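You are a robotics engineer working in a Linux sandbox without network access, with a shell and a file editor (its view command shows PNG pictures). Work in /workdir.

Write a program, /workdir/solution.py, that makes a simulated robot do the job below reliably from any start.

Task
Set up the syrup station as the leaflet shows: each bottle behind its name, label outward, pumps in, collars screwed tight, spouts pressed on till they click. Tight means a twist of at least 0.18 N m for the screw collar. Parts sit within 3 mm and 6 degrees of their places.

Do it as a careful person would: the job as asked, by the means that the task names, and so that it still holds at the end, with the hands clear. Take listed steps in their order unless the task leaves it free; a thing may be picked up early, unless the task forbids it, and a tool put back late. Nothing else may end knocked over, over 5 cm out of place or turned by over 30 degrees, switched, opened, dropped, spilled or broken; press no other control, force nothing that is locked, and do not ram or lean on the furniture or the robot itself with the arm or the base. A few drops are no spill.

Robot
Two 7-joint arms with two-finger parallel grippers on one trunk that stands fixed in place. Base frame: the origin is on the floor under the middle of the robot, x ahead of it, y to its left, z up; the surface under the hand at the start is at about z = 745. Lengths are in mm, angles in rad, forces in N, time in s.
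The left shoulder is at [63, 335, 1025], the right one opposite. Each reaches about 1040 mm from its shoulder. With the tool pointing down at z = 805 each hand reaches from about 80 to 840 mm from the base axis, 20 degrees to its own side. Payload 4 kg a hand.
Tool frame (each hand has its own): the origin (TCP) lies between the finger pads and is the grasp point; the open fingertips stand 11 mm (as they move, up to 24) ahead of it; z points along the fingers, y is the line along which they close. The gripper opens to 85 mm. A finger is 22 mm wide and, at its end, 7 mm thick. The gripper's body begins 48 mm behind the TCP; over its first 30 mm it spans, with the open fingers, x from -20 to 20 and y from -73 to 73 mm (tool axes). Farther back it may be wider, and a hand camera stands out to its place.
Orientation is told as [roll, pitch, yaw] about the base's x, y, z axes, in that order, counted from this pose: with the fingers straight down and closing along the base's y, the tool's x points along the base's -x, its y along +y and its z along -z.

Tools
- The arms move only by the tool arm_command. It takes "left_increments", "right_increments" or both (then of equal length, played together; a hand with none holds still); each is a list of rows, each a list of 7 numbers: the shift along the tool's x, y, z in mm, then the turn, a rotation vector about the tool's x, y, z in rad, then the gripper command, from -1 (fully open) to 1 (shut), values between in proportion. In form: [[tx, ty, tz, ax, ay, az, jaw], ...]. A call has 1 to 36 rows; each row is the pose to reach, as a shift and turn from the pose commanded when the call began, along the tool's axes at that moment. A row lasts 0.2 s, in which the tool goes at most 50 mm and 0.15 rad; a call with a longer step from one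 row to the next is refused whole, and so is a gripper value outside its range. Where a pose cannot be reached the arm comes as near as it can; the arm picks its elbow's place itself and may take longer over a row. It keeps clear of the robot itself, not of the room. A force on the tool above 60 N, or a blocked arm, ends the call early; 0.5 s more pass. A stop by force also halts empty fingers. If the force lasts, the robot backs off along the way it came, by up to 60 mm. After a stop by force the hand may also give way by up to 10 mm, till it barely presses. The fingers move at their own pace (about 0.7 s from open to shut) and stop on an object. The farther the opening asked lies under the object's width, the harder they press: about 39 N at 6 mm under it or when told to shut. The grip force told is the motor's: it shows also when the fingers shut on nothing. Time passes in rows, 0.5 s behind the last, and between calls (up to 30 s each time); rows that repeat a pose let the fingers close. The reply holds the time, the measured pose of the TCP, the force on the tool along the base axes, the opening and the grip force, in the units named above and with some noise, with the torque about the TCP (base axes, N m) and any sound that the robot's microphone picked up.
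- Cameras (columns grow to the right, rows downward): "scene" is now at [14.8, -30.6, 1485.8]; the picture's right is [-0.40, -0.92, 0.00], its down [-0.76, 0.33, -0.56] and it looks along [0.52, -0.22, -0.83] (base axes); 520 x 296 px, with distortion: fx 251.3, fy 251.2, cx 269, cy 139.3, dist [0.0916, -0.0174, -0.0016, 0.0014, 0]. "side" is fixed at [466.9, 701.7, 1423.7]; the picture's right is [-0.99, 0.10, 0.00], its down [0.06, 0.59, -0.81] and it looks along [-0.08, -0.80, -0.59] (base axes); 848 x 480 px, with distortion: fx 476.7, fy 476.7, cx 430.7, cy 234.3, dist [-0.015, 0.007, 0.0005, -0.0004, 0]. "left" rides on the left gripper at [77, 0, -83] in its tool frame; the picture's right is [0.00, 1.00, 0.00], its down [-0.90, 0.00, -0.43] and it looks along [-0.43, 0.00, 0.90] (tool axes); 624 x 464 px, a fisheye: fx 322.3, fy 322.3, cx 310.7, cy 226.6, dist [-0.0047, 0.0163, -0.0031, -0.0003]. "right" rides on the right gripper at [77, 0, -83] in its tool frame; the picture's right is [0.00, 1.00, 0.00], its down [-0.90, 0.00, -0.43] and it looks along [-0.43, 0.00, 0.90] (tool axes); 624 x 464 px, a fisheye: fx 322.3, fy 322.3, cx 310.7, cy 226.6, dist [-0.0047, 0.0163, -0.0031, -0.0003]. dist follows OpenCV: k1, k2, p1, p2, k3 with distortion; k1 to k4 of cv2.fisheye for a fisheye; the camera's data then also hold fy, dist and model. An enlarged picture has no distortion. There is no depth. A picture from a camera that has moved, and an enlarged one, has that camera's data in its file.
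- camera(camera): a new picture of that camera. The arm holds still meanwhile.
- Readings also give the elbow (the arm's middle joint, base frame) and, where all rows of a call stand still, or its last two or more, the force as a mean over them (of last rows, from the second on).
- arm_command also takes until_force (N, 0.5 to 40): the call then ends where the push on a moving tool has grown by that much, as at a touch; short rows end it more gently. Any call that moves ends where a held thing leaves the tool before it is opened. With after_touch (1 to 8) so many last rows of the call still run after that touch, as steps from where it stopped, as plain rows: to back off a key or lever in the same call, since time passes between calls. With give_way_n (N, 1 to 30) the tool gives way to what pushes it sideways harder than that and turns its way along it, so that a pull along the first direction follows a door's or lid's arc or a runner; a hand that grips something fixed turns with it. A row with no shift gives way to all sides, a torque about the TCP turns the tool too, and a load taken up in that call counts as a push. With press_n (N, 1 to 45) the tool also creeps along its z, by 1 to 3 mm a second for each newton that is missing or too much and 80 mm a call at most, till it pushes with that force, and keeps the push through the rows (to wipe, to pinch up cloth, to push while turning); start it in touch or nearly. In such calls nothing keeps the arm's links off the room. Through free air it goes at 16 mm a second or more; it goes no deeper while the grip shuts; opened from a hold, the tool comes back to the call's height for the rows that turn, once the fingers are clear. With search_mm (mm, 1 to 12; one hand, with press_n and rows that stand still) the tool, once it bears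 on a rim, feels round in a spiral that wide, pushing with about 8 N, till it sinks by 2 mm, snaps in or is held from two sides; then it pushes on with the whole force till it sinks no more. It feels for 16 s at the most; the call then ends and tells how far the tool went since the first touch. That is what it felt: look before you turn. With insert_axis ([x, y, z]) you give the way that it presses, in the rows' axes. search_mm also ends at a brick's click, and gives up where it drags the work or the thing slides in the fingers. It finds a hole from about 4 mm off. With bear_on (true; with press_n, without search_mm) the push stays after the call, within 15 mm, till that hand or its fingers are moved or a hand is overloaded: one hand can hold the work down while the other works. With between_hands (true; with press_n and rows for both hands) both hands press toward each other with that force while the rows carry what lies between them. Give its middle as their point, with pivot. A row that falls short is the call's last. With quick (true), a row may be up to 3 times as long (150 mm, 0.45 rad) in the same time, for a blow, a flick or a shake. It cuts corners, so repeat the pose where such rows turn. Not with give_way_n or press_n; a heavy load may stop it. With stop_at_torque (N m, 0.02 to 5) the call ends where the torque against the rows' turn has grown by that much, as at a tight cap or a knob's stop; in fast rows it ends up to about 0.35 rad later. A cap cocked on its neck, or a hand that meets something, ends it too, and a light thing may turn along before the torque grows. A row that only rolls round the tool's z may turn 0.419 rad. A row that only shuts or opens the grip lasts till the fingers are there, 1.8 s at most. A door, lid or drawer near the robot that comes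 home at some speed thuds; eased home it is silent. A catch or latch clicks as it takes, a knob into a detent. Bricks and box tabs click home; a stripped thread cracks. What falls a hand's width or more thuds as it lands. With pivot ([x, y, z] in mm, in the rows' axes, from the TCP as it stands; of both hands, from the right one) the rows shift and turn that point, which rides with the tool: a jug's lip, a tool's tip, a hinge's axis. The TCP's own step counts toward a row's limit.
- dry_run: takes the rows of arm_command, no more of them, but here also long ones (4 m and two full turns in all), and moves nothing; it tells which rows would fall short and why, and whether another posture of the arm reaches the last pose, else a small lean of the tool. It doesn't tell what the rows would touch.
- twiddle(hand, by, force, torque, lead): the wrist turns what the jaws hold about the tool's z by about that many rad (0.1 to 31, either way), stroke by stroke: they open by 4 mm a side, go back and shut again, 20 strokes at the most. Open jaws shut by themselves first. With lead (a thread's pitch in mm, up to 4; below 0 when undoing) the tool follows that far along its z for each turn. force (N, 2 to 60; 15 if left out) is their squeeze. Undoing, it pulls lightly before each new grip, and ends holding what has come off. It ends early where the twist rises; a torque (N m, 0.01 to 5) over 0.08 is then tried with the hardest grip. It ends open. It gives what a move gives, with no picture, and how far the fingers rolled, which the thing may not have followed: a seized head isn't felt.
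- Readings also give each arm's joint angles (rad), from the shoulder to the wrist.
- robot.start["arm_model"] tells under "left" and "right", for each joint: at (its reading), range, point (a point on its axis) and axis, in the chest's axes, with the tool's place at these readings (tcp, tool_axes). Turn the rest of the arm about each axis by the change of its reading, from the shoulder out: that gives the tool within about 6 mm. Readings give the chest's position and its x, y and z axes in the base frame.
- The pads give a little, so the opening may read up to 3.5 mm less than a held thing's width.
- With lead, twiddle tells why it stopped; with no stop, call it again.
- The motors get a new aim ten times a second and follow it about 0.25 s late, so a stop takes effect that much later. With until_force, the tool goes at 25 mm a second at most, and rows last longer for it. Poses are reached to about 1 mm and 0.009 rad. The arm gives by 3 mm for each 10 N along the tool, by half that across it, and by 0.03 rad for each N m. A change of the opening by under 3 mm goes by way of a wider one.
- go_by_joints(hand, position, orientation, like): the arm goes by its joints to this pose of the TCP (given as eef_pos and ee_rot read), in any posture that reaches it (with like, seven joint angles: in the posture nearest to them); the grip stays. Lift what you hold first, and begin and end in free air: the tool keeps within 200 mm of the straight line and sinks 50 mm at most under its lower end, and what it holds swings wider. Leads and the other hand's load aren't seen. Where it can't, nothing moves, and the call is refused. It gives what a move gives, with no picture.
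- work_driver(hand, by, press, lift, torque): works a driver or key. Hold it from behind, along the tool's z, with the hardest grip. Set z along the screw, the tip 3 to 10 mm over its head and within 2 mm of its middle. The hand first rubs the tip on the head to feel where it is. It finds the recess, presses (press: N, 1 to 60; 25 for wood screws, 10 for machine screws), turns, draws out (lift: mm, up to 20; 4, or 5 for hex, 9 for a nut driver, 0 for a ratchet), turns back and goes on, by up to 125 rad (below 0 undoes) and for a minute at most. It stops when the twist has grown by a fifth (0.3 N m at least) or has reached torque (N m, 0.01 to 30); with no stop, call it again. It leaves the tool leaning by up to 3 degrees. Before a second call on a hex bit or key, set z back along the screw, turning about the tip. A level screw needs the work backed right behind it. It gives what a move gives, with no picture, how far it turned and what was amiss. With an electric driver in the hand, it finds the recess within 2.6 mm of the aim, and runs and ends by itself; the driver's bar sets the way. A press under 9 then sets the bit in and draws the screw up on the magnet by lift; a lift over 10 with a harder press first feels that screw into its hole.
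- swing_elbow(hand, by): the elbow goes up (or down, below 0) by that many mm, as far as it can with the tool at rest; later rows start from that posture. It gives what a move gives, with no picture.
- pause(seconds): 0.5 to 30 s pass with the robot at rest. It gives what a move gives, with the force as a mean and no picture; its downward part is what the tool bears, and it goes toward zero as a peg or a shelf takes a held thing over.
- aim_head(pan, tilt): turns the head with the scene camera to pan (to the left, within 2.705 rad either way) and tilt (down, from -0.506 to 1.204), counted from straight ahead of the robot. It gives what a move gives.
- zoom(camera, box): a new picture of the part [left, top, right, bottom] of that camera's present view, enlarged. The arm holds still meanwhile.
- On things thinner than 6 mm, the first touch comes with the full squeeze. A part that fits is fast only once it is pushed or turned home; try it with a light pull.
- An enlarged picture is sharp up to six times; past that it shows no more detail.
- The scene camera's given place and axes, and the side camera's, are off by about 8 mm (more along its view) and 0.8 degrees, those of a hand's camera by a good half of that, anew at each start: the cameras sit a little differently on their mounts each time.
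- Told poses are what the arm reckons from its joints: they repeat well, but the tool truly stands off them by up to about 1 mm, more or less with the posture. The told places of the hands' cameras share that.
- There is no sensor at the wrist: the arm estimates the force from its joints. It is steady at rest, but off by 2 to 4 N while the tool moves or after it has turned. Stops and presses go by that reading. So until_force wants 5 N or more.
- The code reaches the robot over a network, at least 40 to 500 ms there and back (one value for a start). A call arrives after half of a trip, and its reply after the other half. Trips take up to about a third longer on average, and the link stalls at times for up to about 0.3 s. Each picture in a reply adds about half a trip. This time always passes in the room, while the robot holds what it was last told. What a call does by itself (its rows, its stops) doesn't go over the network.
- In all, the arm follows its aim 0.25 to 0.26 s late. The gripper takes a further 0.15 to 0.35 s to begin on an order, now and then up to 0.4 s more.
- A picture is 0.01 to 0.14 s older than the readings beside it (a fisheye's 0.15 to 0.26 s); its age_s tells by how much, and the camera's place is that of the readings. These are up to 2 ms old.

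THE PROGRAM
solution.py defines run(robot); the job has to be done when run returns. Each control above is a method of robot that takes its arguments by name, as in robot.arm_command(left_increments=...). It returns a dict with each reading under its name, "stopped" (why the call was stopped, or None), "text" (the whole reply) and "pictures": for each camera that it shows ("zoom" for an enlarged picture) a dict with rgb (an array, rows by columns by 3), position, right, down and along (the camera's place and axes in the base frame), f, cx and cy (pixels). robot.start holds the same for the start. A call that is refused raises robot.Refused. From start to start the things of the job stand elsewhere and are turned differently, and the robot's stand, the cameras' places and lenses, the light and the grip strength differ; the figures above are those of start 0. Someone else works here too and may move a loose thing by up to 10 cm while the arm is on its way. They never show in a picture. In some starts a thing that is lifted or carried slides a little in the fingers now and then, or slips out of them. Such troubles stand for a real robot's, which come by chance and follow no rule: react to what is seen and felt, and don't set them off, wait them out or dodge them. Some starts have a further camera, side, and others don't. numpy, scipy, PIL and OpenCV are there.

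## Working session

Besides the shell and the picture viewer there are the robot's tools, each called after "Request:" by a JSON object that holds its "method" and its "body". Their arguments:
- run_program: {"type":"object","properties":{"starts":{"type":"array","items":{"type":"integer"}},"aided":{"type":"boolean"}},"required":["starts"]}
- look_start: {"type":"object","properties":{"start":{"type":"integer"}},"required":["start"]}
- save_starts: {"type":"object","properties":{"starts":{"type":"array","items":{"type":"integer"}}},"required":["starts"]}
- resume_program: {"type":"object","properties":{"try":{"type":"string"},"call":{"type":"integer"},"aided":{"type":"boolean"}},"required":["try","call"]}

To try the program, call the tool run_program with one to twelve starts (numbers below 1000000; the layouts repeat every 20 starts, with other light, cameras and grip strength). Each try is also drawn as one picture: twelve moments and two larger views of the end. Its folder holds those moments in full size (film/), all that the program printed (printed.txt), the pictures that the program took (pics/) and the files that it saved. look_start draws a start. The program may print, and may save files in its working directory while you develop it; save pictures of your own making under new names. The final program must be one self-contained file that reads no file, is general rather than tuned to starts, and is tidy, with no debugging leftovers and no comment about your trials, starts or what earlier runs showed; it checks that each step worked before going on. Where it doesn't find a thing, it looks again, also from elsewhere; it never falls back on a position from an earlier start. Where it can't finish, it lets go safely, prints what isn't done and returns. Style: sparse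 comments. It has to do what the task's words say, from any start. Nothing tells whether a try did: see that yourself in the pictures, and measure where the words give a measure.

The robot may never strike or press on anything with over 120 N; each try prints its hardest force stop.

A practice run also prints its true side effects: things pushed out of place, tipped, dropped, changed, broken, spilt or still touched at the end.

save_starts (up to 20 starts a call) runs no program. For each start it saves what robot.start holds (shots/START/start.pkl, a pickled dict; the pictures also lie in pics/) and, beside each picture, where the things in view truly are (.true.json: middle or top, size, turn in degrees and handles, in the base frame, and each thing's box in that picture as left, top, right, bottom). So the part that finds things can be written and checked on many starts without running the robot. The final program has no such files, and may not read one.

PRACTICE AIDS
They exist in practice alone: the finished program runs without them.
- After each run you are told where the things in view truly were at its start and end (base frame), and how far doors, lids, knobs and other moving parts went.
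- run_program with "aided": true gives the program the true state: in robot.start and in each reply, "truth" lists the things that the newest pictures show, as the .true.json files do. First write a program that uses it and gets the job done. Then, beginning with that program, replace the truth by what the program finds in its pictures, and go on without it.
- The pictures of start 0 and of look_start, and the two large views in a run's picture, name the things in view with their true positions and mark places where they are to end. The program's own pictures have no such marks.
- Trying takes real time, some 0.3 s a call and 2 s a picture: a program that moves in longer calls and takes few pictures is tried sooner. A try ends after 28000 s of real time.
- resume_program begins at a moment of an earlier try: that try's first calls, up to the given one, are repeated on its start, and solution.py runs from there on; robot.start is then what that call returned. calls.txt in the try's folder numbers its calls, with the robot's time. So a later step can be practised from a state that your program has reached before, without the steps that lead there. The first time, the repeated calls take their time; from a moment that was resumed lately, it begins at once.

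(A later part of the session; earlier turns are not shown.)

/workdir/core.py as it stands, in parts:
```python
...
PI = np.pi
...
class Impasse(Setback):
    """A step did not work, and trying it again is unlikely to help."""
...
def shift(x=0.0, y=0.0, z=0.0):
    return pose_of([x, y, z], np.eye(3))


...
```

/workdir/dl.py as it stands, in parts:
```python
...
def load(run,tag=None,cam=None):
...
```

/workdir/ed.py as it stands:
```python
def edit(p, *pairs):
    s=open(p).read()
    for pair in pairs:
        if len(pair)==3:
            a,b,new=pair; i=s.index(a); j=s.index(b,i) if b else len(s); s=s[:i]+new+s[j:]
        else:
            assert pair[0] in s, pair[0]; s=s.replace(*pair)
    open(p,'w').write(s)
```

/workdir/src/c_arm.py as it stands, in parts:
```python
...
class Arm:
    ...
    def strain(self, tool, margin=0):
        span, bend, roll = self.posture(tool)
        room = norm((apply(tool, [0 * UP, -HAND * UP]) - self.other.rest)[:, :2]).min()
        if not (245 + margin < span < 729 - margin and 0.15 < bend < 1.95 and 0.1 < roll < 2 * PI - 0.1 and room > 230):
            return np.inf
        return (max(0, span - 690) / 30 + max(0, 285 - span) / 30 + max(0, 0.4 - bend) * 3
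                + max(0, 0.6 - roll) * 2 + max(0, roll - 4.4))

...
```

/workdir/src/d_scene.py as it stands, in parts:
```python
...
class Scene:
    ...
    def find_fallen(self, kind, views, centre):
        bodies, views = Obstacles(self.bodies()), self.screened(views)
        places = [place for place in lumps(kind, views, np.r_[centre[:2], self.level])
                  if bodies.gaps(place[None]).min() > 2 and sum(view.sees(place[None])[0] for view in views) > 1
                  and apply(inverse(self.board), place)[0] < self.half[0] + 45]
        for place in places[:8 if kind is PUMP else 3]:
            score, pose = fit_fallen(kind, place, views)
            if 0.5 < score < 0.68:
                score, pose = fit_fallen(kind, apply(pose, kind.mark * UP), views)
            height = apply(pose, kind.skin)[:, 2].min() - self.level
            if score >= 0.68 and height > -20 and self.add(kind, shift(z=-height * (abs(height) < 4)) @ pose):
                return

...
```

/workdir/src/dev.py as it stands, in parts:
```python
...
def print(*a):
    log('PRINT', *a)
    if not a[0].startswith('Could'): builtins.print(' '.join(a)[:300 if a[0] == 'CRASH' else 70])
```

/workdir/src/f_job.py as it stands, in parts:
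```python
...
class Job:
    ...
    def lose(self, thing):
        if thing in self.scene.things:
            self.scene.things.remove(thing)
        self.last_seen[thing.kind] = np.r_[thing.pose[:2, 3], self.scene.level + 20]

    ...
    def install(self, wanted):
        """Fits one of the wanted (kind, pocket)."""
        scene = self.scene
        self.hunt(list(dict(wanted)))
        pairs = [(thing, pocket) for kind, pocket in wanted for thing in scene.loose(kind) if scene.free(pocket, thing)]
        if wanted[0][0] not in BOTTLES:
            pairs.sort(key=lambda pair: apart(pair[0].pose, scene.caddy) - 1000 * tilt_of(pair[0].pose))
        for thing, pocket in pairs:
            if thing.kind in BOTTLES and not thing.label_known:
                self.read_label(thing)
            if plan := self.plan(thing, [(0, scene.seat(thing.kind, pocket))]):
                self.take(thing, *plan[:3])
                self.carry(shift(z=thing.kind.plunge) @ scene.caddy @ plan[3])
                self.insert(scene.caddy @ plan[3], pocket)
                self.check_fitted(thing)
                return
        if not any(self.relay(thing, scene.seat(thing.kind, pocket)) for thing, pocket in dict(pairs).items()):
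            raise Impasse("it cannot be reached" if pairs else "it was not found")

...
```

Request:
{"method": "resume_program", "body": {"try": "020_start55", "call": 453, "aided": true}}

```text
start 55: the program ran to its end; ended at 2279 s after 244 calls; force stops 0; side effects: none; picture: runs/023_start55/film.png
truly, at the start (base frame, mm): caramel syrup bottle middle [365.0, 360.0, 822.0], turned -82.0 degrees; syrup pump middle [475.0, -120.0, 845.0], turned -90.0 degrees; mint syrup bottle middle [460.0, 280.0, 822.0], turned -102.0 degrees; syrup pump middle [475.0, -175.0, 845.0], turned -90.0 degrees; raspberry syrup bottle middle [315.0, 265.0, 822.0], turned -85.0 degrees; syrup pump middle [475.0, -230.0, 845.0], turned -90.0 degrees; screw collar middle [380.0, -95.0, 766.0], turned -90.0 degrees; pump spout middle [295.0, -95.0, 768.0], turned -90.0 degrees; screw collar middle [380.0, -163.0, 766.0], turned -90.0 degrees; pump spout middle [295.0, -163.0, 768.0], turned -90.0 degrees; screw collar middle [368.0, -249.0, 766.0], turned -64.0 degrees; pump spout middle [295.0, -231.0, 768.0], turned -90.0 degrees; syrup caddy middle [425.0, 75.0, 775.0], turned -90.0 degrees; teal parts board middle [385.0, 75.0, 814.0], turned -90.0 degrees; syrup station leaflet middle [691.0, 257.0, 878.0], turned -92.0 degrees
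truly, at the end (base frame, mm): caramel syrup bottle middle [426.0, 155.0, 830.0], turned -92.0 degrees; syrup pump middle [426.0, 154.0, 857.0], turned -88.0 degrees; mint syrup bottle middle [426.0, 75.0, 830.0], turned -92.0 degrees; syrup pump middle [426.0, 75.0, 857.0], turned -107.0 degrees; raspberry syrup bottle middle [425.0, -5.0, 830.0], turned -92.0 degrees; syrup pump middle [426.0, -5.0, 857.0], turned -89.0 degrees; screw collar middle [426.0, 155.0, 891.0], turned -113.0 degrees; pump spout middle [410.0, 75.0, 938.0], turned -89.0 degrees; screw collar middle [426.0, 75.0, 891.0], turned -118.0 degrees; pump spout middle [316.0, 28.0, 766.0], turned 124.0 degrees; screw collar middle [425.0, -5.0, 891.0], turned -76.0 degrees; pump spout middle [410.0, 154.0, 938.0], turned -89.0 degrees
LEFT ['fit the spout of the raspberry bottle']
```

```bash
cd /workdir; grep -v " plan (spou.*((0 \[" runs/023_start55/log.txt | grep -v -E "near#.* 0\.[0-4]. moved|fallen#[0-9]+ \w+ 0\.[0-4]| hunt " | sed -E 's/ \(\(.{60,}\)\)\)? ->/ ->/; s/ +/ /g' | cut -c1-150 | head -120
```

```text
/workdir/runs/023_start55
 fallen#10 spou 0.75 [ 380.9 -172.6 779.2]/175 err [ 0.1 -0.1 0.5] yaw 179.0 tilt 180
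 found#10 spou [ 380.9 -172.6 779.7]/175 err [ 0.1 -0.1 1. ] yaw 179.0 tilt 180
 fallen#16 spou 0.53 [ 387.3 -182.6 750.7]/43 err [2.6 0.2 0.5] yaw -172.1 tilt 180
 fallen#16 spou 0.63 [ 383.2 -183.4 736. ]/23 err [ 0.7 -5.5 -16.1] yaw 177.6 tilt 180
 fallen#16 spou 0.66 [335. 90.9 775.2]/179 err [ 0.6 2.5 -3.8] yaw -179.3 tilt 180
 fallen#16 spou 0.67 [336.1 89.6 773.3]/160 err [-0.1 3.5 -7.3] yaw 177.7 tilt 180
 fallen#24 spou 0.77 [333.3 89.4 778.3]/178 err [-1. 0. -0.7] yaw 178.7 tilt 180
 found#24 spou [333.3 89.4 779.3]/178 err [-1. 0. 0.4] yaw 178.7 tilt 180
#24-24 t1337 plan (spou[333. 89. 779.] -> (l [-1.3 0. 18.5]/40 19.60 [ 71.6 190.2 21.7]/105) cpu 10.8
 near#30 spou 0.71 moved [0.4 1.4 0. ] err [-0.7 2.7 0.4] yaw -176.1 tilt 180
#24-32 t1390 take (spou[334. 91. 779.] l [-1.3 0. 18.5]/40 19.60) cpu 0.9
 held#34 spou 0.72 [-1.4 0.6 18.9] d [-0.3 -0. 0.2] [ 7.6 -2.8 3.4] err [-0.1 1.7 1.5] yaw 176.5 tilt 179
 held#36 spou 0.70 [-1.1 1. 18.6] d [ 0.2 0.4 -0.3] [ 6.6 -1.7 7.9] err [-1.5 0.3 1.3] yaw 174.1 tilt 179
 held#38 spou 0.74 [-0.2 0.8 18.3] d [ 1. -0.2 -0.3] [0.9 0.1 0.4] err [-1.8 -0.5 1.3] yaw 160.1 tilt 104
 held#40 spou 0.71 [-0.1 1.2 17.8] d [ 0.1 0.4 -0.5] [-0.1 0.4 -0. ] err [-1.7 -0.6 1.8] yaw 160.1 tilt 104
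#32-40 t1406 carry ([ 352.6 -114.4 798.7]/105) cpu 2.2
#32-43 t1414 put_down ([ 352.6 -114.4 778.7]/105) cpu 2.2
#24-43 t1414 relay (spou[ 353. -115. 775.] [424.5 -4.3 927. ]/0) -> True cpu 83.5
#3-43 t1414 install (((spou 1) (spou 2))) cpu 259.3
 fallen#52 spou 0.77 [ 346.7 -111.4 764.6]/72 err [-0.9 -0.1 0.2] yaw 34.0 tilt 72
 found#52 spou [ 346.7 -111.4 766. ]/72 err [-0.9 -0.1 1.6] yaw 34.0 tilt 72
#52-52 t1445 plan (spou[ 381. -172. 780.] -> (r [-1.3 0. 18.5]/40 19.60 [128.3 74.7 16.4]/88) cpu 0.5
 near#58 spou 0.62 moved [-0.5 -1.2 0. ] err [ 0. -1.2 1. ] yaw -179.4 tilt 180
#52-60 t1501 take (spou[ 380. -174. 780.] r [-1.3 0. 18.5]/40 19.60) cpu 0.5
 held#62 spou 0.70 [-1.6 -0.1 20.5] d [-1.1 0.4 1.7] [-4.7 -1. -3. ] err [0.3 0.7 0.8] yaw -179.2 tilt 176
 held#64 spou 0.73 [-1.8 -0.3 20.5] d [-0.2 -0.2 -0. ] [ 0.5 0. -0.3] err [0.3 0.8 0.8] yaw -179.4 tilt 176
#60-65 t1511 carry ([296.4 1.1 793.2]/88) SETBACK the right arm was stopped: stopped in row 1 (right hand): the arm was blocked (upper arm on somethin
#60-68 t1518 put_down ([296.4 1.1 773.2]/88) cpu 0.7
#52-68 t1518 relay (spou[ 383. -157. 820.] [424.5 -4.3 927. ]/0) -> True cpu 75.1
#43-68 t1518 install (((spou 1) (spou 2))) cpu 112.5
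 fallen#76 spou 0.78 [ 383.6 -155.6 778.2]/172 err [-0.8 0.8 0.6] yaw 179.5 tilt 180
 found#76 spou [ 383.6 -155.6 780.2]/172 err [-0.8 0.8 2.6] yaw 179.5 tilt 180
#76-76 t1543 plan (spou[ 384. -156. 780.] -> (r [-1.5 -0. 18.7]/50 19.60 [ -24.7 -264.3 16.4]/88) cpu 1.2
#76-81 t1584 take (spou[ 384. -156. 780.] r [-1.5 -0. 18.7]/50 19.60) SETBACK the spout is no longer where it was
#76-81 t1584 relay (spou[ 384. -156. 780.] [424.7 -5. 926.8]/0) SETBACK the spout is no longer where it was
#68-81 t1584 install (((spou 1) (spou 2))) SETBACK the spout is no longer where it was
PRINT Could not fit the spout of the mint bottle: the spout is no longer where it was.
 fallen#88 spou 0.76 [ 383.5 -155.9 778.3]/172 err [-0.9 0.6 0.6] yaw 179.6 tilt 180
 found#88 spou [ 383.5 -155.9 780.2]/172 err [-0.9 0.6 2.6] yaw 179.6 tilt 180
#88-88 t1608 plan (spou[ 383. -156. 780.] -> (r [-1. 0. 18.3]/30 19.60 [128.3 74.8 16.4]/88) cpu 3.8
 near#93 spou 0.57 moved [ 0.7 -1.9 0. ] err [-0.7 -1.4 2.6] yaw 177.5 tilt 180
#88-95 t1657 take (spou[ 384. -158. 780.] r [-1. 0. 18.3]/30 19.60) cpu 0.6
#95-97 t1660 carry ([296.4 1. 793.2]/88) SETBACK the spout slipped out
#95-99 t1664 put_down ([296.4 1. 773.2]/88) cpu 0.1
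#88-99 t1664 relay (spou[ 384. -158. 834.] [424.7 -5. 926.8]/0) -> True cpu 74.2
#81-99 t1664 install (((spou 1) (spou 2))) cpu 98.0
 fallen#107 spou 0.75 [ 379.7 -156.9 779. ]/176 err [0. 0.4 0.5] yaw 179.7 tilt 180
 found#107 spou [ 379.7 -156.9 779.7]/176 err [0. 0.4 1.2] yaw 179.7 tilt 180
#107-107 t1688 plan (spou[ 380. -157. 780.] -> (r [ 1.3 0. 18.5]/40 19.60 [128.3 74.8 16.4]/88) cpu 4.2
 near#112 spou 0.64 moved [ 0.2 -0.9 0. ] err [ 0.3 -0.4 1.2] yaw -179.9 tilt 180
#107-114 t1735 take (spou[ 380. -158. 780.] r [ 1.3 0. 18.5]/40 19.60) cpu 0.8
 held#116 spou 0.77 [ 1.9 -0.1 21.7] d [ 1.3 -0. 3.4] [ 3.9 -6.7 -3.7] err [0.2 0.9 1.2] yaw 179.1 tilt 178
 held#118 spou 0.76 [ 2.1 -0.1 22. ] d [ 0.2 -0. 0.3] [-0.1 -0.1 0.2] err [0.4 0.6 1.3] yaw 178.8 tilt 178
 held#120 spou 0.79 [ 1.9 0.1 21.7] d [-0.2 0.2 -0.3] [ 0.1 -0. -0. ] err [0. 0.8 0.5] yaw 178.9 tilt 178
 held#122 spou 0.73 [ 2.4 -0.2 22. ] d [ 0.5 -0.3 0.3] [ 0.5 -0.1 0.4] err [-0.6 0.4 -0.9] yaw -80.2 tilt 97
 held#124 spou 0.71 [ 2.1 -0.2 22.1] d [-0.3 0. 0.1] [-0.2 0. -0.5] err [ 0.1 0.5 -1.1] yaw -80.2 tilt 97
 held#126 spou 0.75 [ 2.1 -0.2 22.3] d [0. 0. 0.2] [-0.2 0.3 -0.3] err [-0. 0.6 -1.2] yaw -80.8 tilt 97
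#114-126 t1756 carry ([296.4 1. 793.2]/88) cpu 3.1
#114-129 t1764 put_down ([296.4 1. 773.2]/88) cpu 3.1
#107-129 t1764 relay (spou[296. 1. 770.] [424.7 -5. 926.8]/0) -> True cpu 99.9
#99-129 t1764 install (((spou 1) (spou 2))) cpu 128.2
 fallen#137 spou 0.74 [300.2 18.7 761.7]/72 err [-0.4 0.4 -2.2] yaw 33.4 tilt 72
 found#137 spou [300.2 18.7 761.7]/72 err [-0.4 0.4 -2.2] yaw 33.4 tilt 72
#137-137 t1791 plan (spou[300. 19. 762.] ((0.00 [301.4 352.1 759.8]/0) (0.00 [302.3 348.8 759.8]/0) (0.00 [304.8 346.4 759.8]/0) (0.00 [308.1 345.6 75
#137-137 t1791 relay (spou[300. 19. 762.] [424.7 -5. 926.8]/0) -> False cpu 100.0
#137-137 t1791 plan (spou[ 346. -112. 766.] -> (l [ 8.7 0. 24.5]/120 28 [ 114.8 -270.4 5.5]/15) cpu 0.8
 near#144 spou 0.62 moved [ 0.4 -0. 0. ] err [-0.7 0. 1.6] yaw 34.7 tilt 72
#137-146 t1849 take (spou[ 347. -111. 766.] l [ 8.7 0. 24.5]/120 28) cpu 0.9
 held#148 spou 0.68 [ 7.7 2. 23.7] d [-4.1 2.4 -6.6] [ 3.3 30.7 2.6] err [ 0.8 1.4 -1.9] yaw 110.1 tilt 94
 held#150 spou 0.69 [ 8.1 2.1 24. ] d [0.4 0.2 0.3] [-0.2 -0. -0. ] err [ 0.9 1.1 -1.2] yaw 110.1 tilt 94
 held#152 spou 0.74 [ 8.4 2. 24.8] d [ 0.3 -0.1 0.8] [-46.6 -13.2 0.7] err [ -1.5 -10.2 3.4] yaw 52.4 tilt 11
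#146-152 t1861 carry ([310.5 346.3 782.5]/15) SETBACK the spout could not be carried to its place
#146-155 t1871 put_down ([310.5 346.3 762.5]/15) cpu 2.1
#137-155 t1871 relay (spou[311. 348. 814.] [424.7 -5. 926.8]/0) -> True cpu 87.7
#129-155 t1871 install (((spou 1) (spou 2))) cpu 221.3
 fallen#163 spou 0.75 [365.1 339.4 778.9]/175 err [-1.2 -0.1 1.3] yaw -179.9 tilt 180
 found#163 spou [365.1 339.4 780. ]/175 err [-1.2 -0.1 2.5] yaw -179.9 tilt 180
#163-163 t1899 plan (spou[365. 339. 780.] -> (l [-1.5 0. 18.7]/50 19.60 [ -23.9 -288.9 16.4]/88) cpu 0.7
 near#168 spou 0.65 moved [ 0.1 -0.4 0. ] err [-1.1 -0.5 2.5] yaw 179.9 tilt 180
#163-170 t1946 take (spou[365. 339. 780.] l [-1.5 0. 18.7]/50 19.60) cpu 0.9
 held#172 spou 0.73 [-0.8 0.7 17.9] d [ 0.4 0.4 -0.5] [-0.6 -4. -0.6] err [-1.2 -1.5 1.2] yaw -179.3 tilt 179
 held#174 spou 0.76 [-0.6 1.3 17.4] d [ 0.3 0.6 -0.5] [ 1.2 -0.5 -1.4] err [-1.1 2. -0.5] yaw -99.7 tilt 93
 held#176 spou 0.76 [-0.6 1.4 17.3] d [-0. 0.1 -0.1] [ 0.2 0.1 -0. ] err [-1. 2.3 -0.5] yaw -99.7 tilt 93
#170-176 t1958 carry ([449.3 364.5 793.4]/88) cpu 1.5
#170-179 t1966 put_down ([449.3 364.5 773.4]/88) cpu 1.6
#163-179 t1966 relay (spou[449. 365. 772.] [424.5 -4.3 927. ]/0) -> True cpu 86.0
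#155-179 t1966 install (((spou 1) (spou 2))) cpu 118.2
 fallen#187 spou 0.70 [450.9 367.9 766.4]/74 err [ -6.5 -6.7 -28.8] yaw 174.4 tilt 73
 fallen#187 spou 0.50 [632. 290.6 799.6]/104 err [172. -54.2 12. ] yaw 11.7 tilt 73
 fallen#194 spou 0.60 [304.5 13.2 775.3]/149 err [ 2.2 -2.7 7.3] yaw 6.2 tilt 72
 fallen#194 spou 0.79 [296.5 19.6 765.3]/93 err [ -8.8 -5.8 -15.4] yaw 57.7 tilt 72
 fallen#194 spou 0.56 [423.2 -17.4 790.3]/107 err [100.9 -51.5 8.1] yaw 108.0 tilt 72
 fallen#201 spou 0.82 [451.3 367.7 766.3]/74 err [-0.5 -0.2 -0.7] yaw -30.1 tilt 73
 found#201 spou [451.3 367.7 766.6]/74 err [-0.5 -0.2 -0.4] yaw -30.1 tilt 73
 near#208 spou 0.73 moved [-1.5 -0.5 0. ] err [-0.1 -1.5 -0.6] yaw -29.8 tilt 73
#201-210 t2160 take (spou[452. 366. 766.] r [17. 0. 28.8]/130 28) cpu 1.4
 held#212 spou 0.61 [16.5 0.9 31.8] d [-0.3 1. 3.1] [-1.6 7.2 -0.5] err [-0.2 -2.4 -6. ] yaw -41.0 tilt 73
 held#214 spou 0.64 [16.6 1.2 29.1] d [ 0.1 0.3 -2.7] [-1. -8. -0.1] err [ 0.2 -1.4 -2.7] yaw -22.5 tilt 73
 held#216 spou 0.64 [16.7 1.5 29.3] d [0.1 0.3 0.2] [-0. -0. -0.1] err [ 1.2 -1.3 -2.1] yaw -22.2 tilt 73
#210-217 t2178 carry ([425.2 75. 964.8]/0) SETBACK the right arm was stopped: out of reach
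#179-217 t2178 install (((spou 1) (spou 2))) SETBACK the right arm was stopped: out of reach
PRINT Could not fit the spout of the mint bottle: the right arm was stopped: out of reach.
 held#219 spou 0.62 [16.5 1.3 29.5] d [-0.2 -0.2 0.2] [-0. -0.7 -0.2] err [ 3.3 -0.3 -0.5] yaw 0.2 tilt 1
 held#221 spou 0.64 [16.6 0.8 29.7] d [ 0.1 -0.5 0.3] [ 0.1 -0.1 -0.8] err [ 3.2 -0.5 -0.8] yaw 0.6 tilt 0
#217-221 t2189 carry ([331.2 -51.1 779.8]/0) cpu 1.6
#217-224 t2197 put_down () cpu 6.1
 found#227 spou [329.1 -51. 756.8]/0 err [ 0.5 -0.3 -0.2] yaw -1.6 tilt 0
 near#231 spou 0.86 moved [ 0.7 -0.3 0. ] err [ 1.1 -0.8 -0.2] yaw -0.3 tilt 0
#227-233 t2224 take (spou[330. -51. 757.] r [ 0. 0. 31.5]/180 28) cpu 0.9
 held#235 spou 0.82 [-0.4 0.3 32.6] d [-1.1 0.2 0.6] [ 0. -0.8 0.6] err [ 0.1 -0.1 -0.1] yaw -0.9 tilt 0
 held#237 spou 0.82 [-0.5 0.5 32. ] d [-0.2 0.2 -0.6] [-0. 0.3 0.1] err [-0.3 -1. -0.5] yaw -0.9 tilt 0
#233-237 t2231 carry ([425.2 75. 964.8]/0) cpu 1.7
 near#238 pump 0.70 moved [1.6 1.5 0. ] err [-0.2 -0.4 -0.2] yaw -0.0 tilt 0
#237-242 t2243 insert ([425.2 75. 926.8]/0 1) cpu 0.3
 near#243 spou 0.90 moved [-0.1 0.1 0. ] err [ 1. -0.3 -0.2] yaw -1.0 tilt 0
#224-243 t2243 install (((spou 1) (spou 2))) cpu 7.2
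#243-243 t2243 plan (spou[300. 19. 762.] ((0.00 [301.4 352.1 759.8]/0) (0.00 [302.3 348.8 759.8]/0) (0.00 [304.8 346.4 759.8]/0) (0.00 [308.1 345.6 75
#243-243 t2243 relay (spou[300. 19. 762.] [424.7 -5. 926.8]/0) -> False cpu 110.3
#243-243 t2243 install (((spou 2))) SETBACK it cannot be reached
```

```bash
cd /workdir && awk '$1>=53 && $1<=68' runs/023_start55/calls.log | grep -v zoom | cut -c1-420; awk '$1>=211 && $1<=218' runs/023_start55/calls.log | grep -v zoom | cut -c1-520; ls runs/023_start55/film
```

```text
53 go_by_joints l t 1486.1 {'hand': 'left', 'position': [240.0, 495.6524909922399, 1065.0], 'orientation': [0.0, 0.0, 1.6], 'like': [-0.7297363538001429, -0.1587660602638187, 0.0, 1.9401763040164548, 0.0, 1.3601824098371573, 2.271329007389936]} p [240.0, 495.2, 1065.1] r [-0.004, 0.003, 1.606] F [1.0, -2.7, -1.4] Tz -0.12 gap 85.2 0.0 el [9.2, 291.8, 1441.1] q7 2.286 
54 arm_command r t 1488.1  p [240.1, -390.1, 1064.9] r [0.0, 0.0, 1.602] F [-1.9, 0.9, -0.2] Tz -0.02 gap 32.0 0.1 el [-55.1, -296.9, 1427.8] q7 -1.215 
55 arm_command r t 1490.8  p [367.9, -235.9, 993.4] r [-0.103, -0.697, 1.534] F [-5.4, -1.9, -0.2] Tz -0.37 gap 32.0 0.1 el [112.0, -350.9, 1442.1] q7 -0.805 
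56 arm_command r t 1493.1  p [367.6, -235.8, 853.6] r [-0.103, -0.698, 1.536] F [-3.1, -1.4, -0.3] Tz -0.08 gap 32.0 0.1 el [251.3, -403.0, 1393.0] q7 -0.243 
57 camera r t 1493.1 {'camera': 'right'} 
59 arm_command r t 1499.5 {'until_force': 12} p [377.9, -186.1, 793.0] r [-0.112, -0.707, 1.569] F [-0.9, 1.2, -0.8] Tz -0.17 gap 31.6 0.0 el [328.1, -404.1, 1341.0] q7 0.073 
60 arm_command r t 1501.2  p [377.8, -186.3, 793.5] r [-0.112, -0.707, 1.567] F [-1.4, 1.5, 0.5] Tz -0.17 gap 18.0 27.7 el [328.1, -404.1, 1341.0] q7 0.072 
61 arm_command r t 1503.2  p [378.4, -186.7, 848.3] r [-0.105, -0.703, 1.56] F [-0.7, 0.3, -1.6] Tz -0.28 gap 18.0 27.9 el [266.0, -384.0, 1387.8] q7 -0.253 
63 arm_command r t 1505.8  p [378.2, -186.7, 848.1] r [-0.103, -0.703, 1.558] F [-1.0, 0.2, -1.1] Tz -0.25 gap 18.0 27.9 el [266.1, -384.0, 1387.1] q7 -0.251 
65 arm_command r t 1511.3  p [377.2, -182.0, 852.0] r [-0.129, -0.682, 1.604] F [-0.8, 1.3, 1.1] Tz -0.27 gap 18.0 27.5 el [244.1, -525.9, 1348.0] q7 -0.864 ['the right upper arm leant on something, up to 88 N', 'hardest press of base, trunk or arm so far: 81 N', 'stops so far: 1', 'stopped in row 1 (right hand): the arm was blocked (upper arm on something outside); the commanded pose is now the measured one']
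66 arm_command r t 1514.4 {'until_force': 6} p [380.0, -170.8, 834.5] r [-0.152, -0.66, 1.623] F [-0.7, -0.7, -0.3] Tz 0.02 gap 18.0 27.4 el [269.1, -530.1, 1330.1] q7 -0.841 ['the right upper arm leant on something, up to 74 N', 'hardest press of base, trunk or arm so far: 81 N', 'stops so far: 2', 'stopped in row 7 (right hand): the arm was blocked; the commanded pose is now the measured one']
67 arm_command r t 1516.2  p [380.0, -171.0, 834.5] r [-0.152, -0.66, 1.623] F [-0.7, -0.6, -0.4] Tz 0.02 gap 30.4 0.2 el [269.1, -530.1, 1330.1] q7 -0.841 ['hardest press of base, trunk or arm so far: 81 N', 'stops so far: 2']
68 arm_command r t 1518.5  p [369.9, -219.8, 897.1] r [-0.152, -0.66, 1.623] F [0.6, -0.1, -1.0] Tz 0.04 gap 30.4 0.0 el [172.9, -492.9, 1396.1] q7 -0.869 ['hardest press of base, trunk or arm so far: 81 N', 'stops so far: 2']
211 arm_command r t 2162.7  p [442.3, 341.5, 809.3] r [0.022, 0.414, -1.895] F [-1.6, -0.7, -0.5] Tz -0.03 gap 27.6 28.0 el [262.9, -24.1, 1230.0] q7 0.234 ['hardest press of base, trunk or arm so far: 81 N', 'stops so far: 2']
213 arm_command r t 2166.8  p [442.3, 341.2, 845.0] r [0.022, 0.414, -1.895] F [-2.4, -1.0, 0.2] Tz -0.21 gap 27.6 28.0 el [258.0, -31.0, 1245.0] q7 0.229 ['hardest press of base, trunk or arm so far: 81 N', 'stops so far: 2']
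215 arm_command r t 2172.2  p [249.0, 207.1, 844.8] r [0.022, 0.414, -1.895] F [-0.8, 0.4, 0.3] Tz -0.18 gap 27.6 27.9 el [139.1, -100.9, 1369.1] q7 -0.007 ['hardest press of base, trunk or arm so far: 81 N', 'stops so far: 2']
217 arm_command r t 2177.7  p [248.3, 206.7, 949.9] r [-0.012, -0.464, -0.471] F [-2.8, -2.4, -3.4] Tz 0.55 gap 27.6 27.7 el [125.1, -30.0, 1312.2] q7 1.056 ['right hand out of reach, approached as far as the arm can: row 14 (row 14: the arm would meet the other arm; short by 8.0 mm and 0.14 rad)', 'hardest press of base, trunk or arm so far: 81 N', 'stops so far: 2']
218 arm_command r t 2186.4  p [321.4, -48.1, 812.5] r [-0.035, -0.852, -0.342] F [-3.2, -1.0, -2.8] Tz 0.72 gap 27.6 27.0 el [91.1, -33.1, 1321.1] q7 0.342 ['hardest press of base, trunk or arm so far: 81 N', 'stops so far: 2']
00_1200s.png
01_1203s.png
02_1337s.png
03_1410s.png
04_1486s.png
05_1576s.png
06_1749s.png
07_1841s.png
08_1938s.png
09_2044s.png
10_2278s.png
11_2279s.png
```

View /workdir/runs/023_start55/film.png

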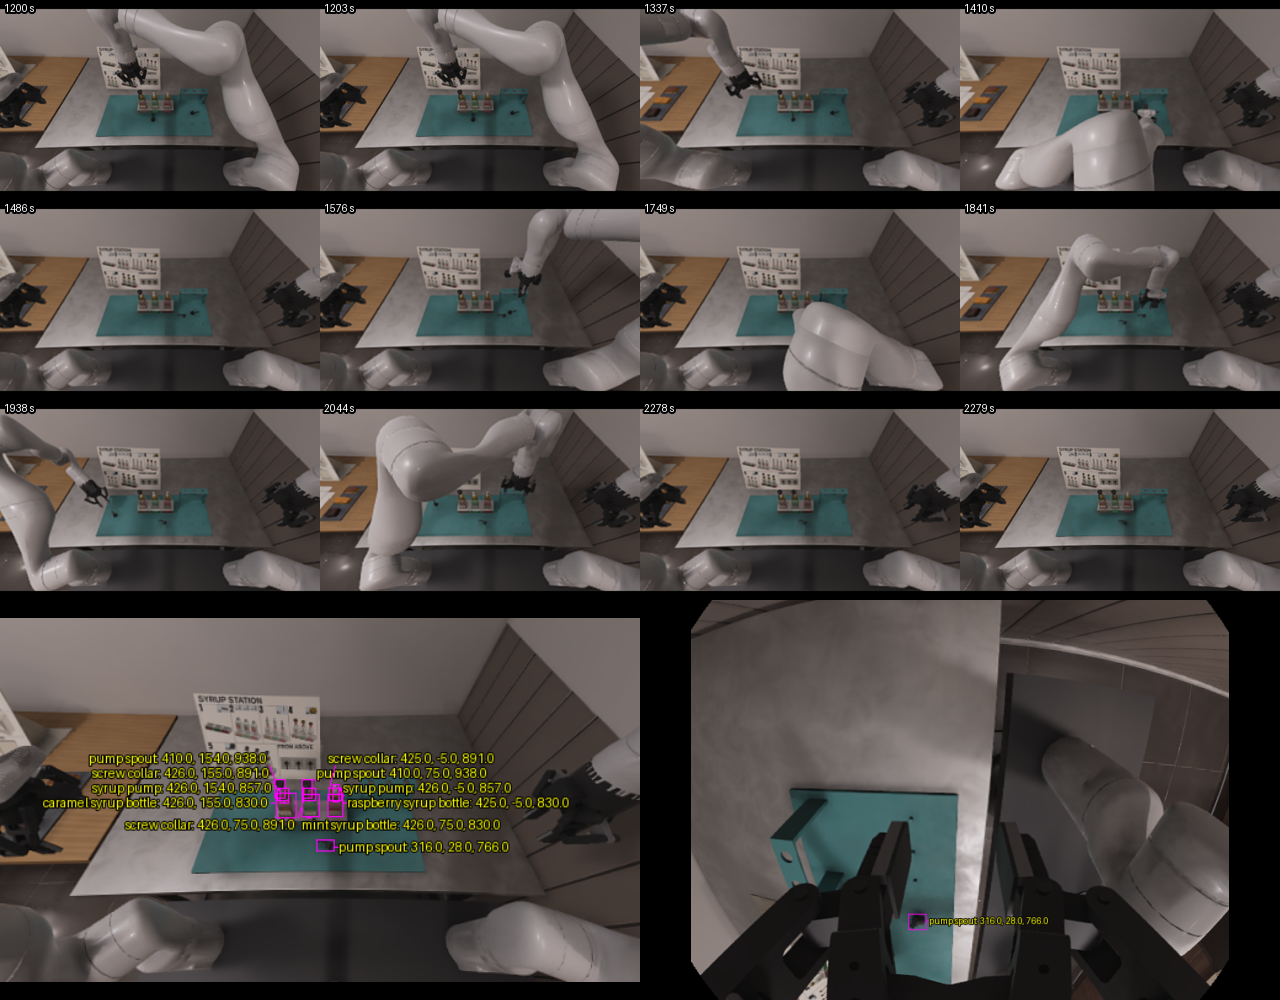

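```bash
cd /workdir && cat t18.py; for r in runs/020_*; do echo $r; grep -c leant $r/calls.log; done
```

```text
import glob,pickle,re,sys,numpy as np,json
np.set_printoptions(suppress=True,precision=2,linewidth=200)
def caddy(s):
    for f in glob.glob(f'shots/{s%20}/pics/*.true.json'):
        for t in json.load(open(f))['things']:
            if 'caddy' in t['name']: return t['centre']
if __name__=='__main__':
  print({s:caddy(s)[:2] for s in range(20)})
  for r in sorted(sum((glob.glob(f'runs/{b}*') for b in sys.argv[1:]),[])):
    s=int(r.split('start')[1]); c=caddy(s)
    el={'l':[],'r':[]}
    for l in open(r+'/calls.log'):
        m=re.search(r'^\d+ \w+ (\w) .* el (\[.*?\])',l)
        if m: el[m.group(1)].append(eval(m.group(2)))
    Q={k:np.array([pickle.load(open(f,'rb'))['state'][k+'_joint angles'] for f in sorted(glob.glob(r+'/rec/*.pkl'))]) for k in('left','right')}
    e=np.array(el['r'])
    print(r[5:],c[:2],'wall gap %.0f'%(e[:,1].min()-(c[1]-675)),'q3 r',Q['right'][0,2],Q['right'][:,2].min(),Q['right'][:,2].max(),'l',Q['left'][0,2],Q['left'][:,2].min(),Q['left'][:,2].max(),'swings',open(r+'/calls.log').read().count('swing'))
runs/020_start50
0
runs/020_start51
0
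runs/020_start52
0
runs/020_start53
0
runs/020_start54
0
runs/020_start55
0
runs/020_start56
0
runs/020_start57
0
runs/020_start58
0
```

```bash
cd /workdir && python t18.py 020 023 | tail -10; python - <<'EOF'
import pickle
d=pickle.load(open('/workdir/shots/0/start.pkl','rb'))['arm_model']
print(d['right']['range'],d['left']['range'])
EOF
grep -n "stroke\|collar_depth" runs/020_start50/log.txt | head -40 | cut -c1-100
```

```text
020_start50 [525.0, 75.0] wall gap 276 q3 r -1.115 -1.115 0.391 l -0.668 -0.668 1.258 swings 0
020_start51 [575.0, -125.0] wall gap 325 q3 r 0.991 -1.056 0.991 l -0.44 -0.44 0.293 swings 0
020_start52 [525.0, 25.0] wall gap 289 q3 r -1.312 -1.312 0.216 l -0.422 -1.005 1.213 swings 0
020_start53 [475.0, -75.0] wall gap 259 q3 r 0.864 -1.316 0.864 l -0.115 -0.892 0.756 swings 0
020_start54 [525.0, -75.0] wall gap 360 q3 r 1.323 -0.363 1.323 l -0.351 -0.398 0.309 swings 0
020_start55 [425.0, 75.0] wall gap 264 q3 r -0.838 -1.089 0.066 l -0.414 -0.414 0.716 swings 0
020_start56 [625.0, 75.0] wall gap 207 q3 r -0.782 -0.782 0.246 l -0.82 -0.82 0.351 swings 0
020_start57 [525.0, 25.0] wall gap 294 q3 r -1.15 -1.15 0.164 l -0.497 -0.52 1.194 swings 0
020_start58 [575.0, 25.0] wall gap 304 q3 r -1.393 -1.393 0.393 l -1.073 -1.073 1.044 swings 0
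023_start55 [425.0, 75.0] wall gap 70 q3 r -0.227 -0.407 0.616 l 0.005 -0.85 0.691 swings 0
[[-3.05433, 3.05433], [-2.19911, 2.19911], [-3.05433, 3.05433], [0.03491, 2.53073], [-3.05433, 3.05433], [-2.04204, 2.04204], [-3.05433, 3.05433]] [[-3.05433, 3.05433], [-2.19911, 2.19911], [-3.05433, 3.05433], [0.03491, 2.53073], [-3.05433, 3.05433], [-2.04204, 2.04204], [-3.05433, 3.05433]]
154:#259-260 t454 collar_depth (coll[524.  -6. 886.]) -> 1.61 cpu 0.3
155:#261-264 t466 stroke (3.75 1.79) -> -0.06 cpu 0.0
156:#265-268 t477 stroke (3.75 1.79) -> -0.06 cpu 0.0
157:#269-272 t488 stroke (3.75 1.61) -> 0.09 cpu 0.0
158:#273-276 t498 stroke (2.13 0.00) -> 0.37 cpu 0.0
159:#277-280 t507 stroke (2.04 0.00) -> 0.07 cpu 0.0
160:#281-284 t515 stroke (1.95 0.00) -> 0.21 cpu 0.0
161:#285-288 t524 stroke (1.86 0.00) -> 0.31 cpu 0.0
162:#289-290 t526 collar_depth (coll[524.  -4. 880.]) -> 7.48 cpu 0.2
164:#293-294 t536 collar_depth (coll[525.  74. 886.]) -> 1.44 cpu 0.2
165:#295-298 t547 stroke (3.75 1.79) -> -0.11 cpu 0.0
166:#299-302 t559 stroke (3.75 1.79) -> -0.01 cpu 0.0
167:#303-306 t571 stroke (3.75 1.77) -> 0.01 cpu 0.0
168:#307-310 t582 stroke (2.13 0.00) -> 0.16 cpu 0.0
169:#311-314 t592 stroke (2.04 0.00) -> 0.18 cpu 0.0
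170:#315-318 t600 stroke (1.95 0.00) -> 0.42 cpu 0.0
171:#319-322 t608 stroke (1.86 0.00) -> 0.14 cpu 0.0
172:#323-326 t616 stroke (1.77 0.00) -> 0.25 cpu 0.0
173:#327-328 t618 collar_depth (coll[524.  76. 881.]) -> 7.30 cpu 0.2
175:#331-332 t628 collar_depth (coll[524. 154. 887.]) -> 1.18 cpu 0.2
176:#333-336 t640 stroke (3.75 1.79) -> 0.12 cpu 0.0
177:#337-340 t651 stroke (3.75 1.79) -> 0.00 cpu 0.0
178:#341-344 t662 stroke (3.75 1.79) -> 0.04 cpu 0.0
179:#345-348 t674 stroke (3.75 0.25) -> 0.10 cpu 0.0
180:#349-352 t685 stroke (2.04 0.00) -> 0.22 cpu 0.0
181:#353-356 t693 stroke (1.95 0.00) -> 0.23 cpu 0.0
182:#357-358 t695 collar_depth (coll[524. 156. 881.]) -> 7.01 cpu 0.2
```

```bash
cd /workdir && python - <<'EOF'
from ed import edit
edit('src/c_arm.py',("""        if not (245 + margin < span < 729 - margin and 0.15 < bend < 1.95 and 0.1 < roll < 2 * PI - 0.1 and room > 230):
""","""        if not (245 + margin < span < 729 - margin and 0.15 < bend < 1.95 and 0.25 < roll < 6 and room > 230):
"""),("max(0, 0.6 - roll) * 2","max(0, 0.6 - roll) * 5"))
edit('src/d_scene.py',("shift(z=-height * (abs(height) < 4))","shift(z=-height * (-7 < height < 4))"))
edit('src/f_job.py',("""            raise Impasse("it cannot be reached\"""","""            for thing in dict(pairs):
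                self.lose(thing)
            raise Impasse("it cannot be reached\""""))
EOF
./mk dev; timeout 500 python t8.py 0 1 8 15 16
```

```text
1644 core.py
0 r l 10° L4 1s | m l 0° L3 0s | c l 0° L3 0s | p r 0° L4 1s | p r 0° L4 0s | p r 0° L4 0s | c r 0° L4 1s | c r 0° L4 1s | c r 0° L2 1s | s r 0° L4 1s | s r 0° L4 0s | s r 0° L2 0s
1 r r 0° L4 0s | m r 0° L3 0s | c r 0° L3 0s | p r 0° L4 0s | p r 0° L4 0s | p r 0° L4 0s | c r 0° L4 1s | c r 0° L4 1s | c r 0° L2 1s | s r 0° L4 0s | s r 0° L4 0s | s r 0° L2 0s
8 r l 0° L4 0s | m l 0° L3 0s | c l 0° L3 0s | p l 20° L4 1s | p r 10° L4 1s | p r 0° L4 1s | c l 0° L4 1s | c l 0° L4 1s | c r 0° L2 1s | s l 0° L4 0s | s l 0° L4 0s | s r 0° L2 0s
15 r l 0° L4 0s | m l 0° L3 0s | c l 0° L3 0s | p l 0° L4 1s | p l 10° L4 1s | p r 0° L4 0s | c r 0° L4 2s | c r 0° L4 2s | c r 0° L2 1s | s r 0° L4 0s | s r 0° L4 0s | s r 10° L2 0s
16 r l 0° L4 0s | m l 0° L3 0s | c l 0° L3 0s | p r 20° L4 1s | p r 20° L4 1s | p r 10° L4 1s | c l 0° L4 1s | c l 10° L4 1s | c r 10° L2 1s | s l 0° L4 0s | s l 0° L4 0s | s l 10° L2 0s
```

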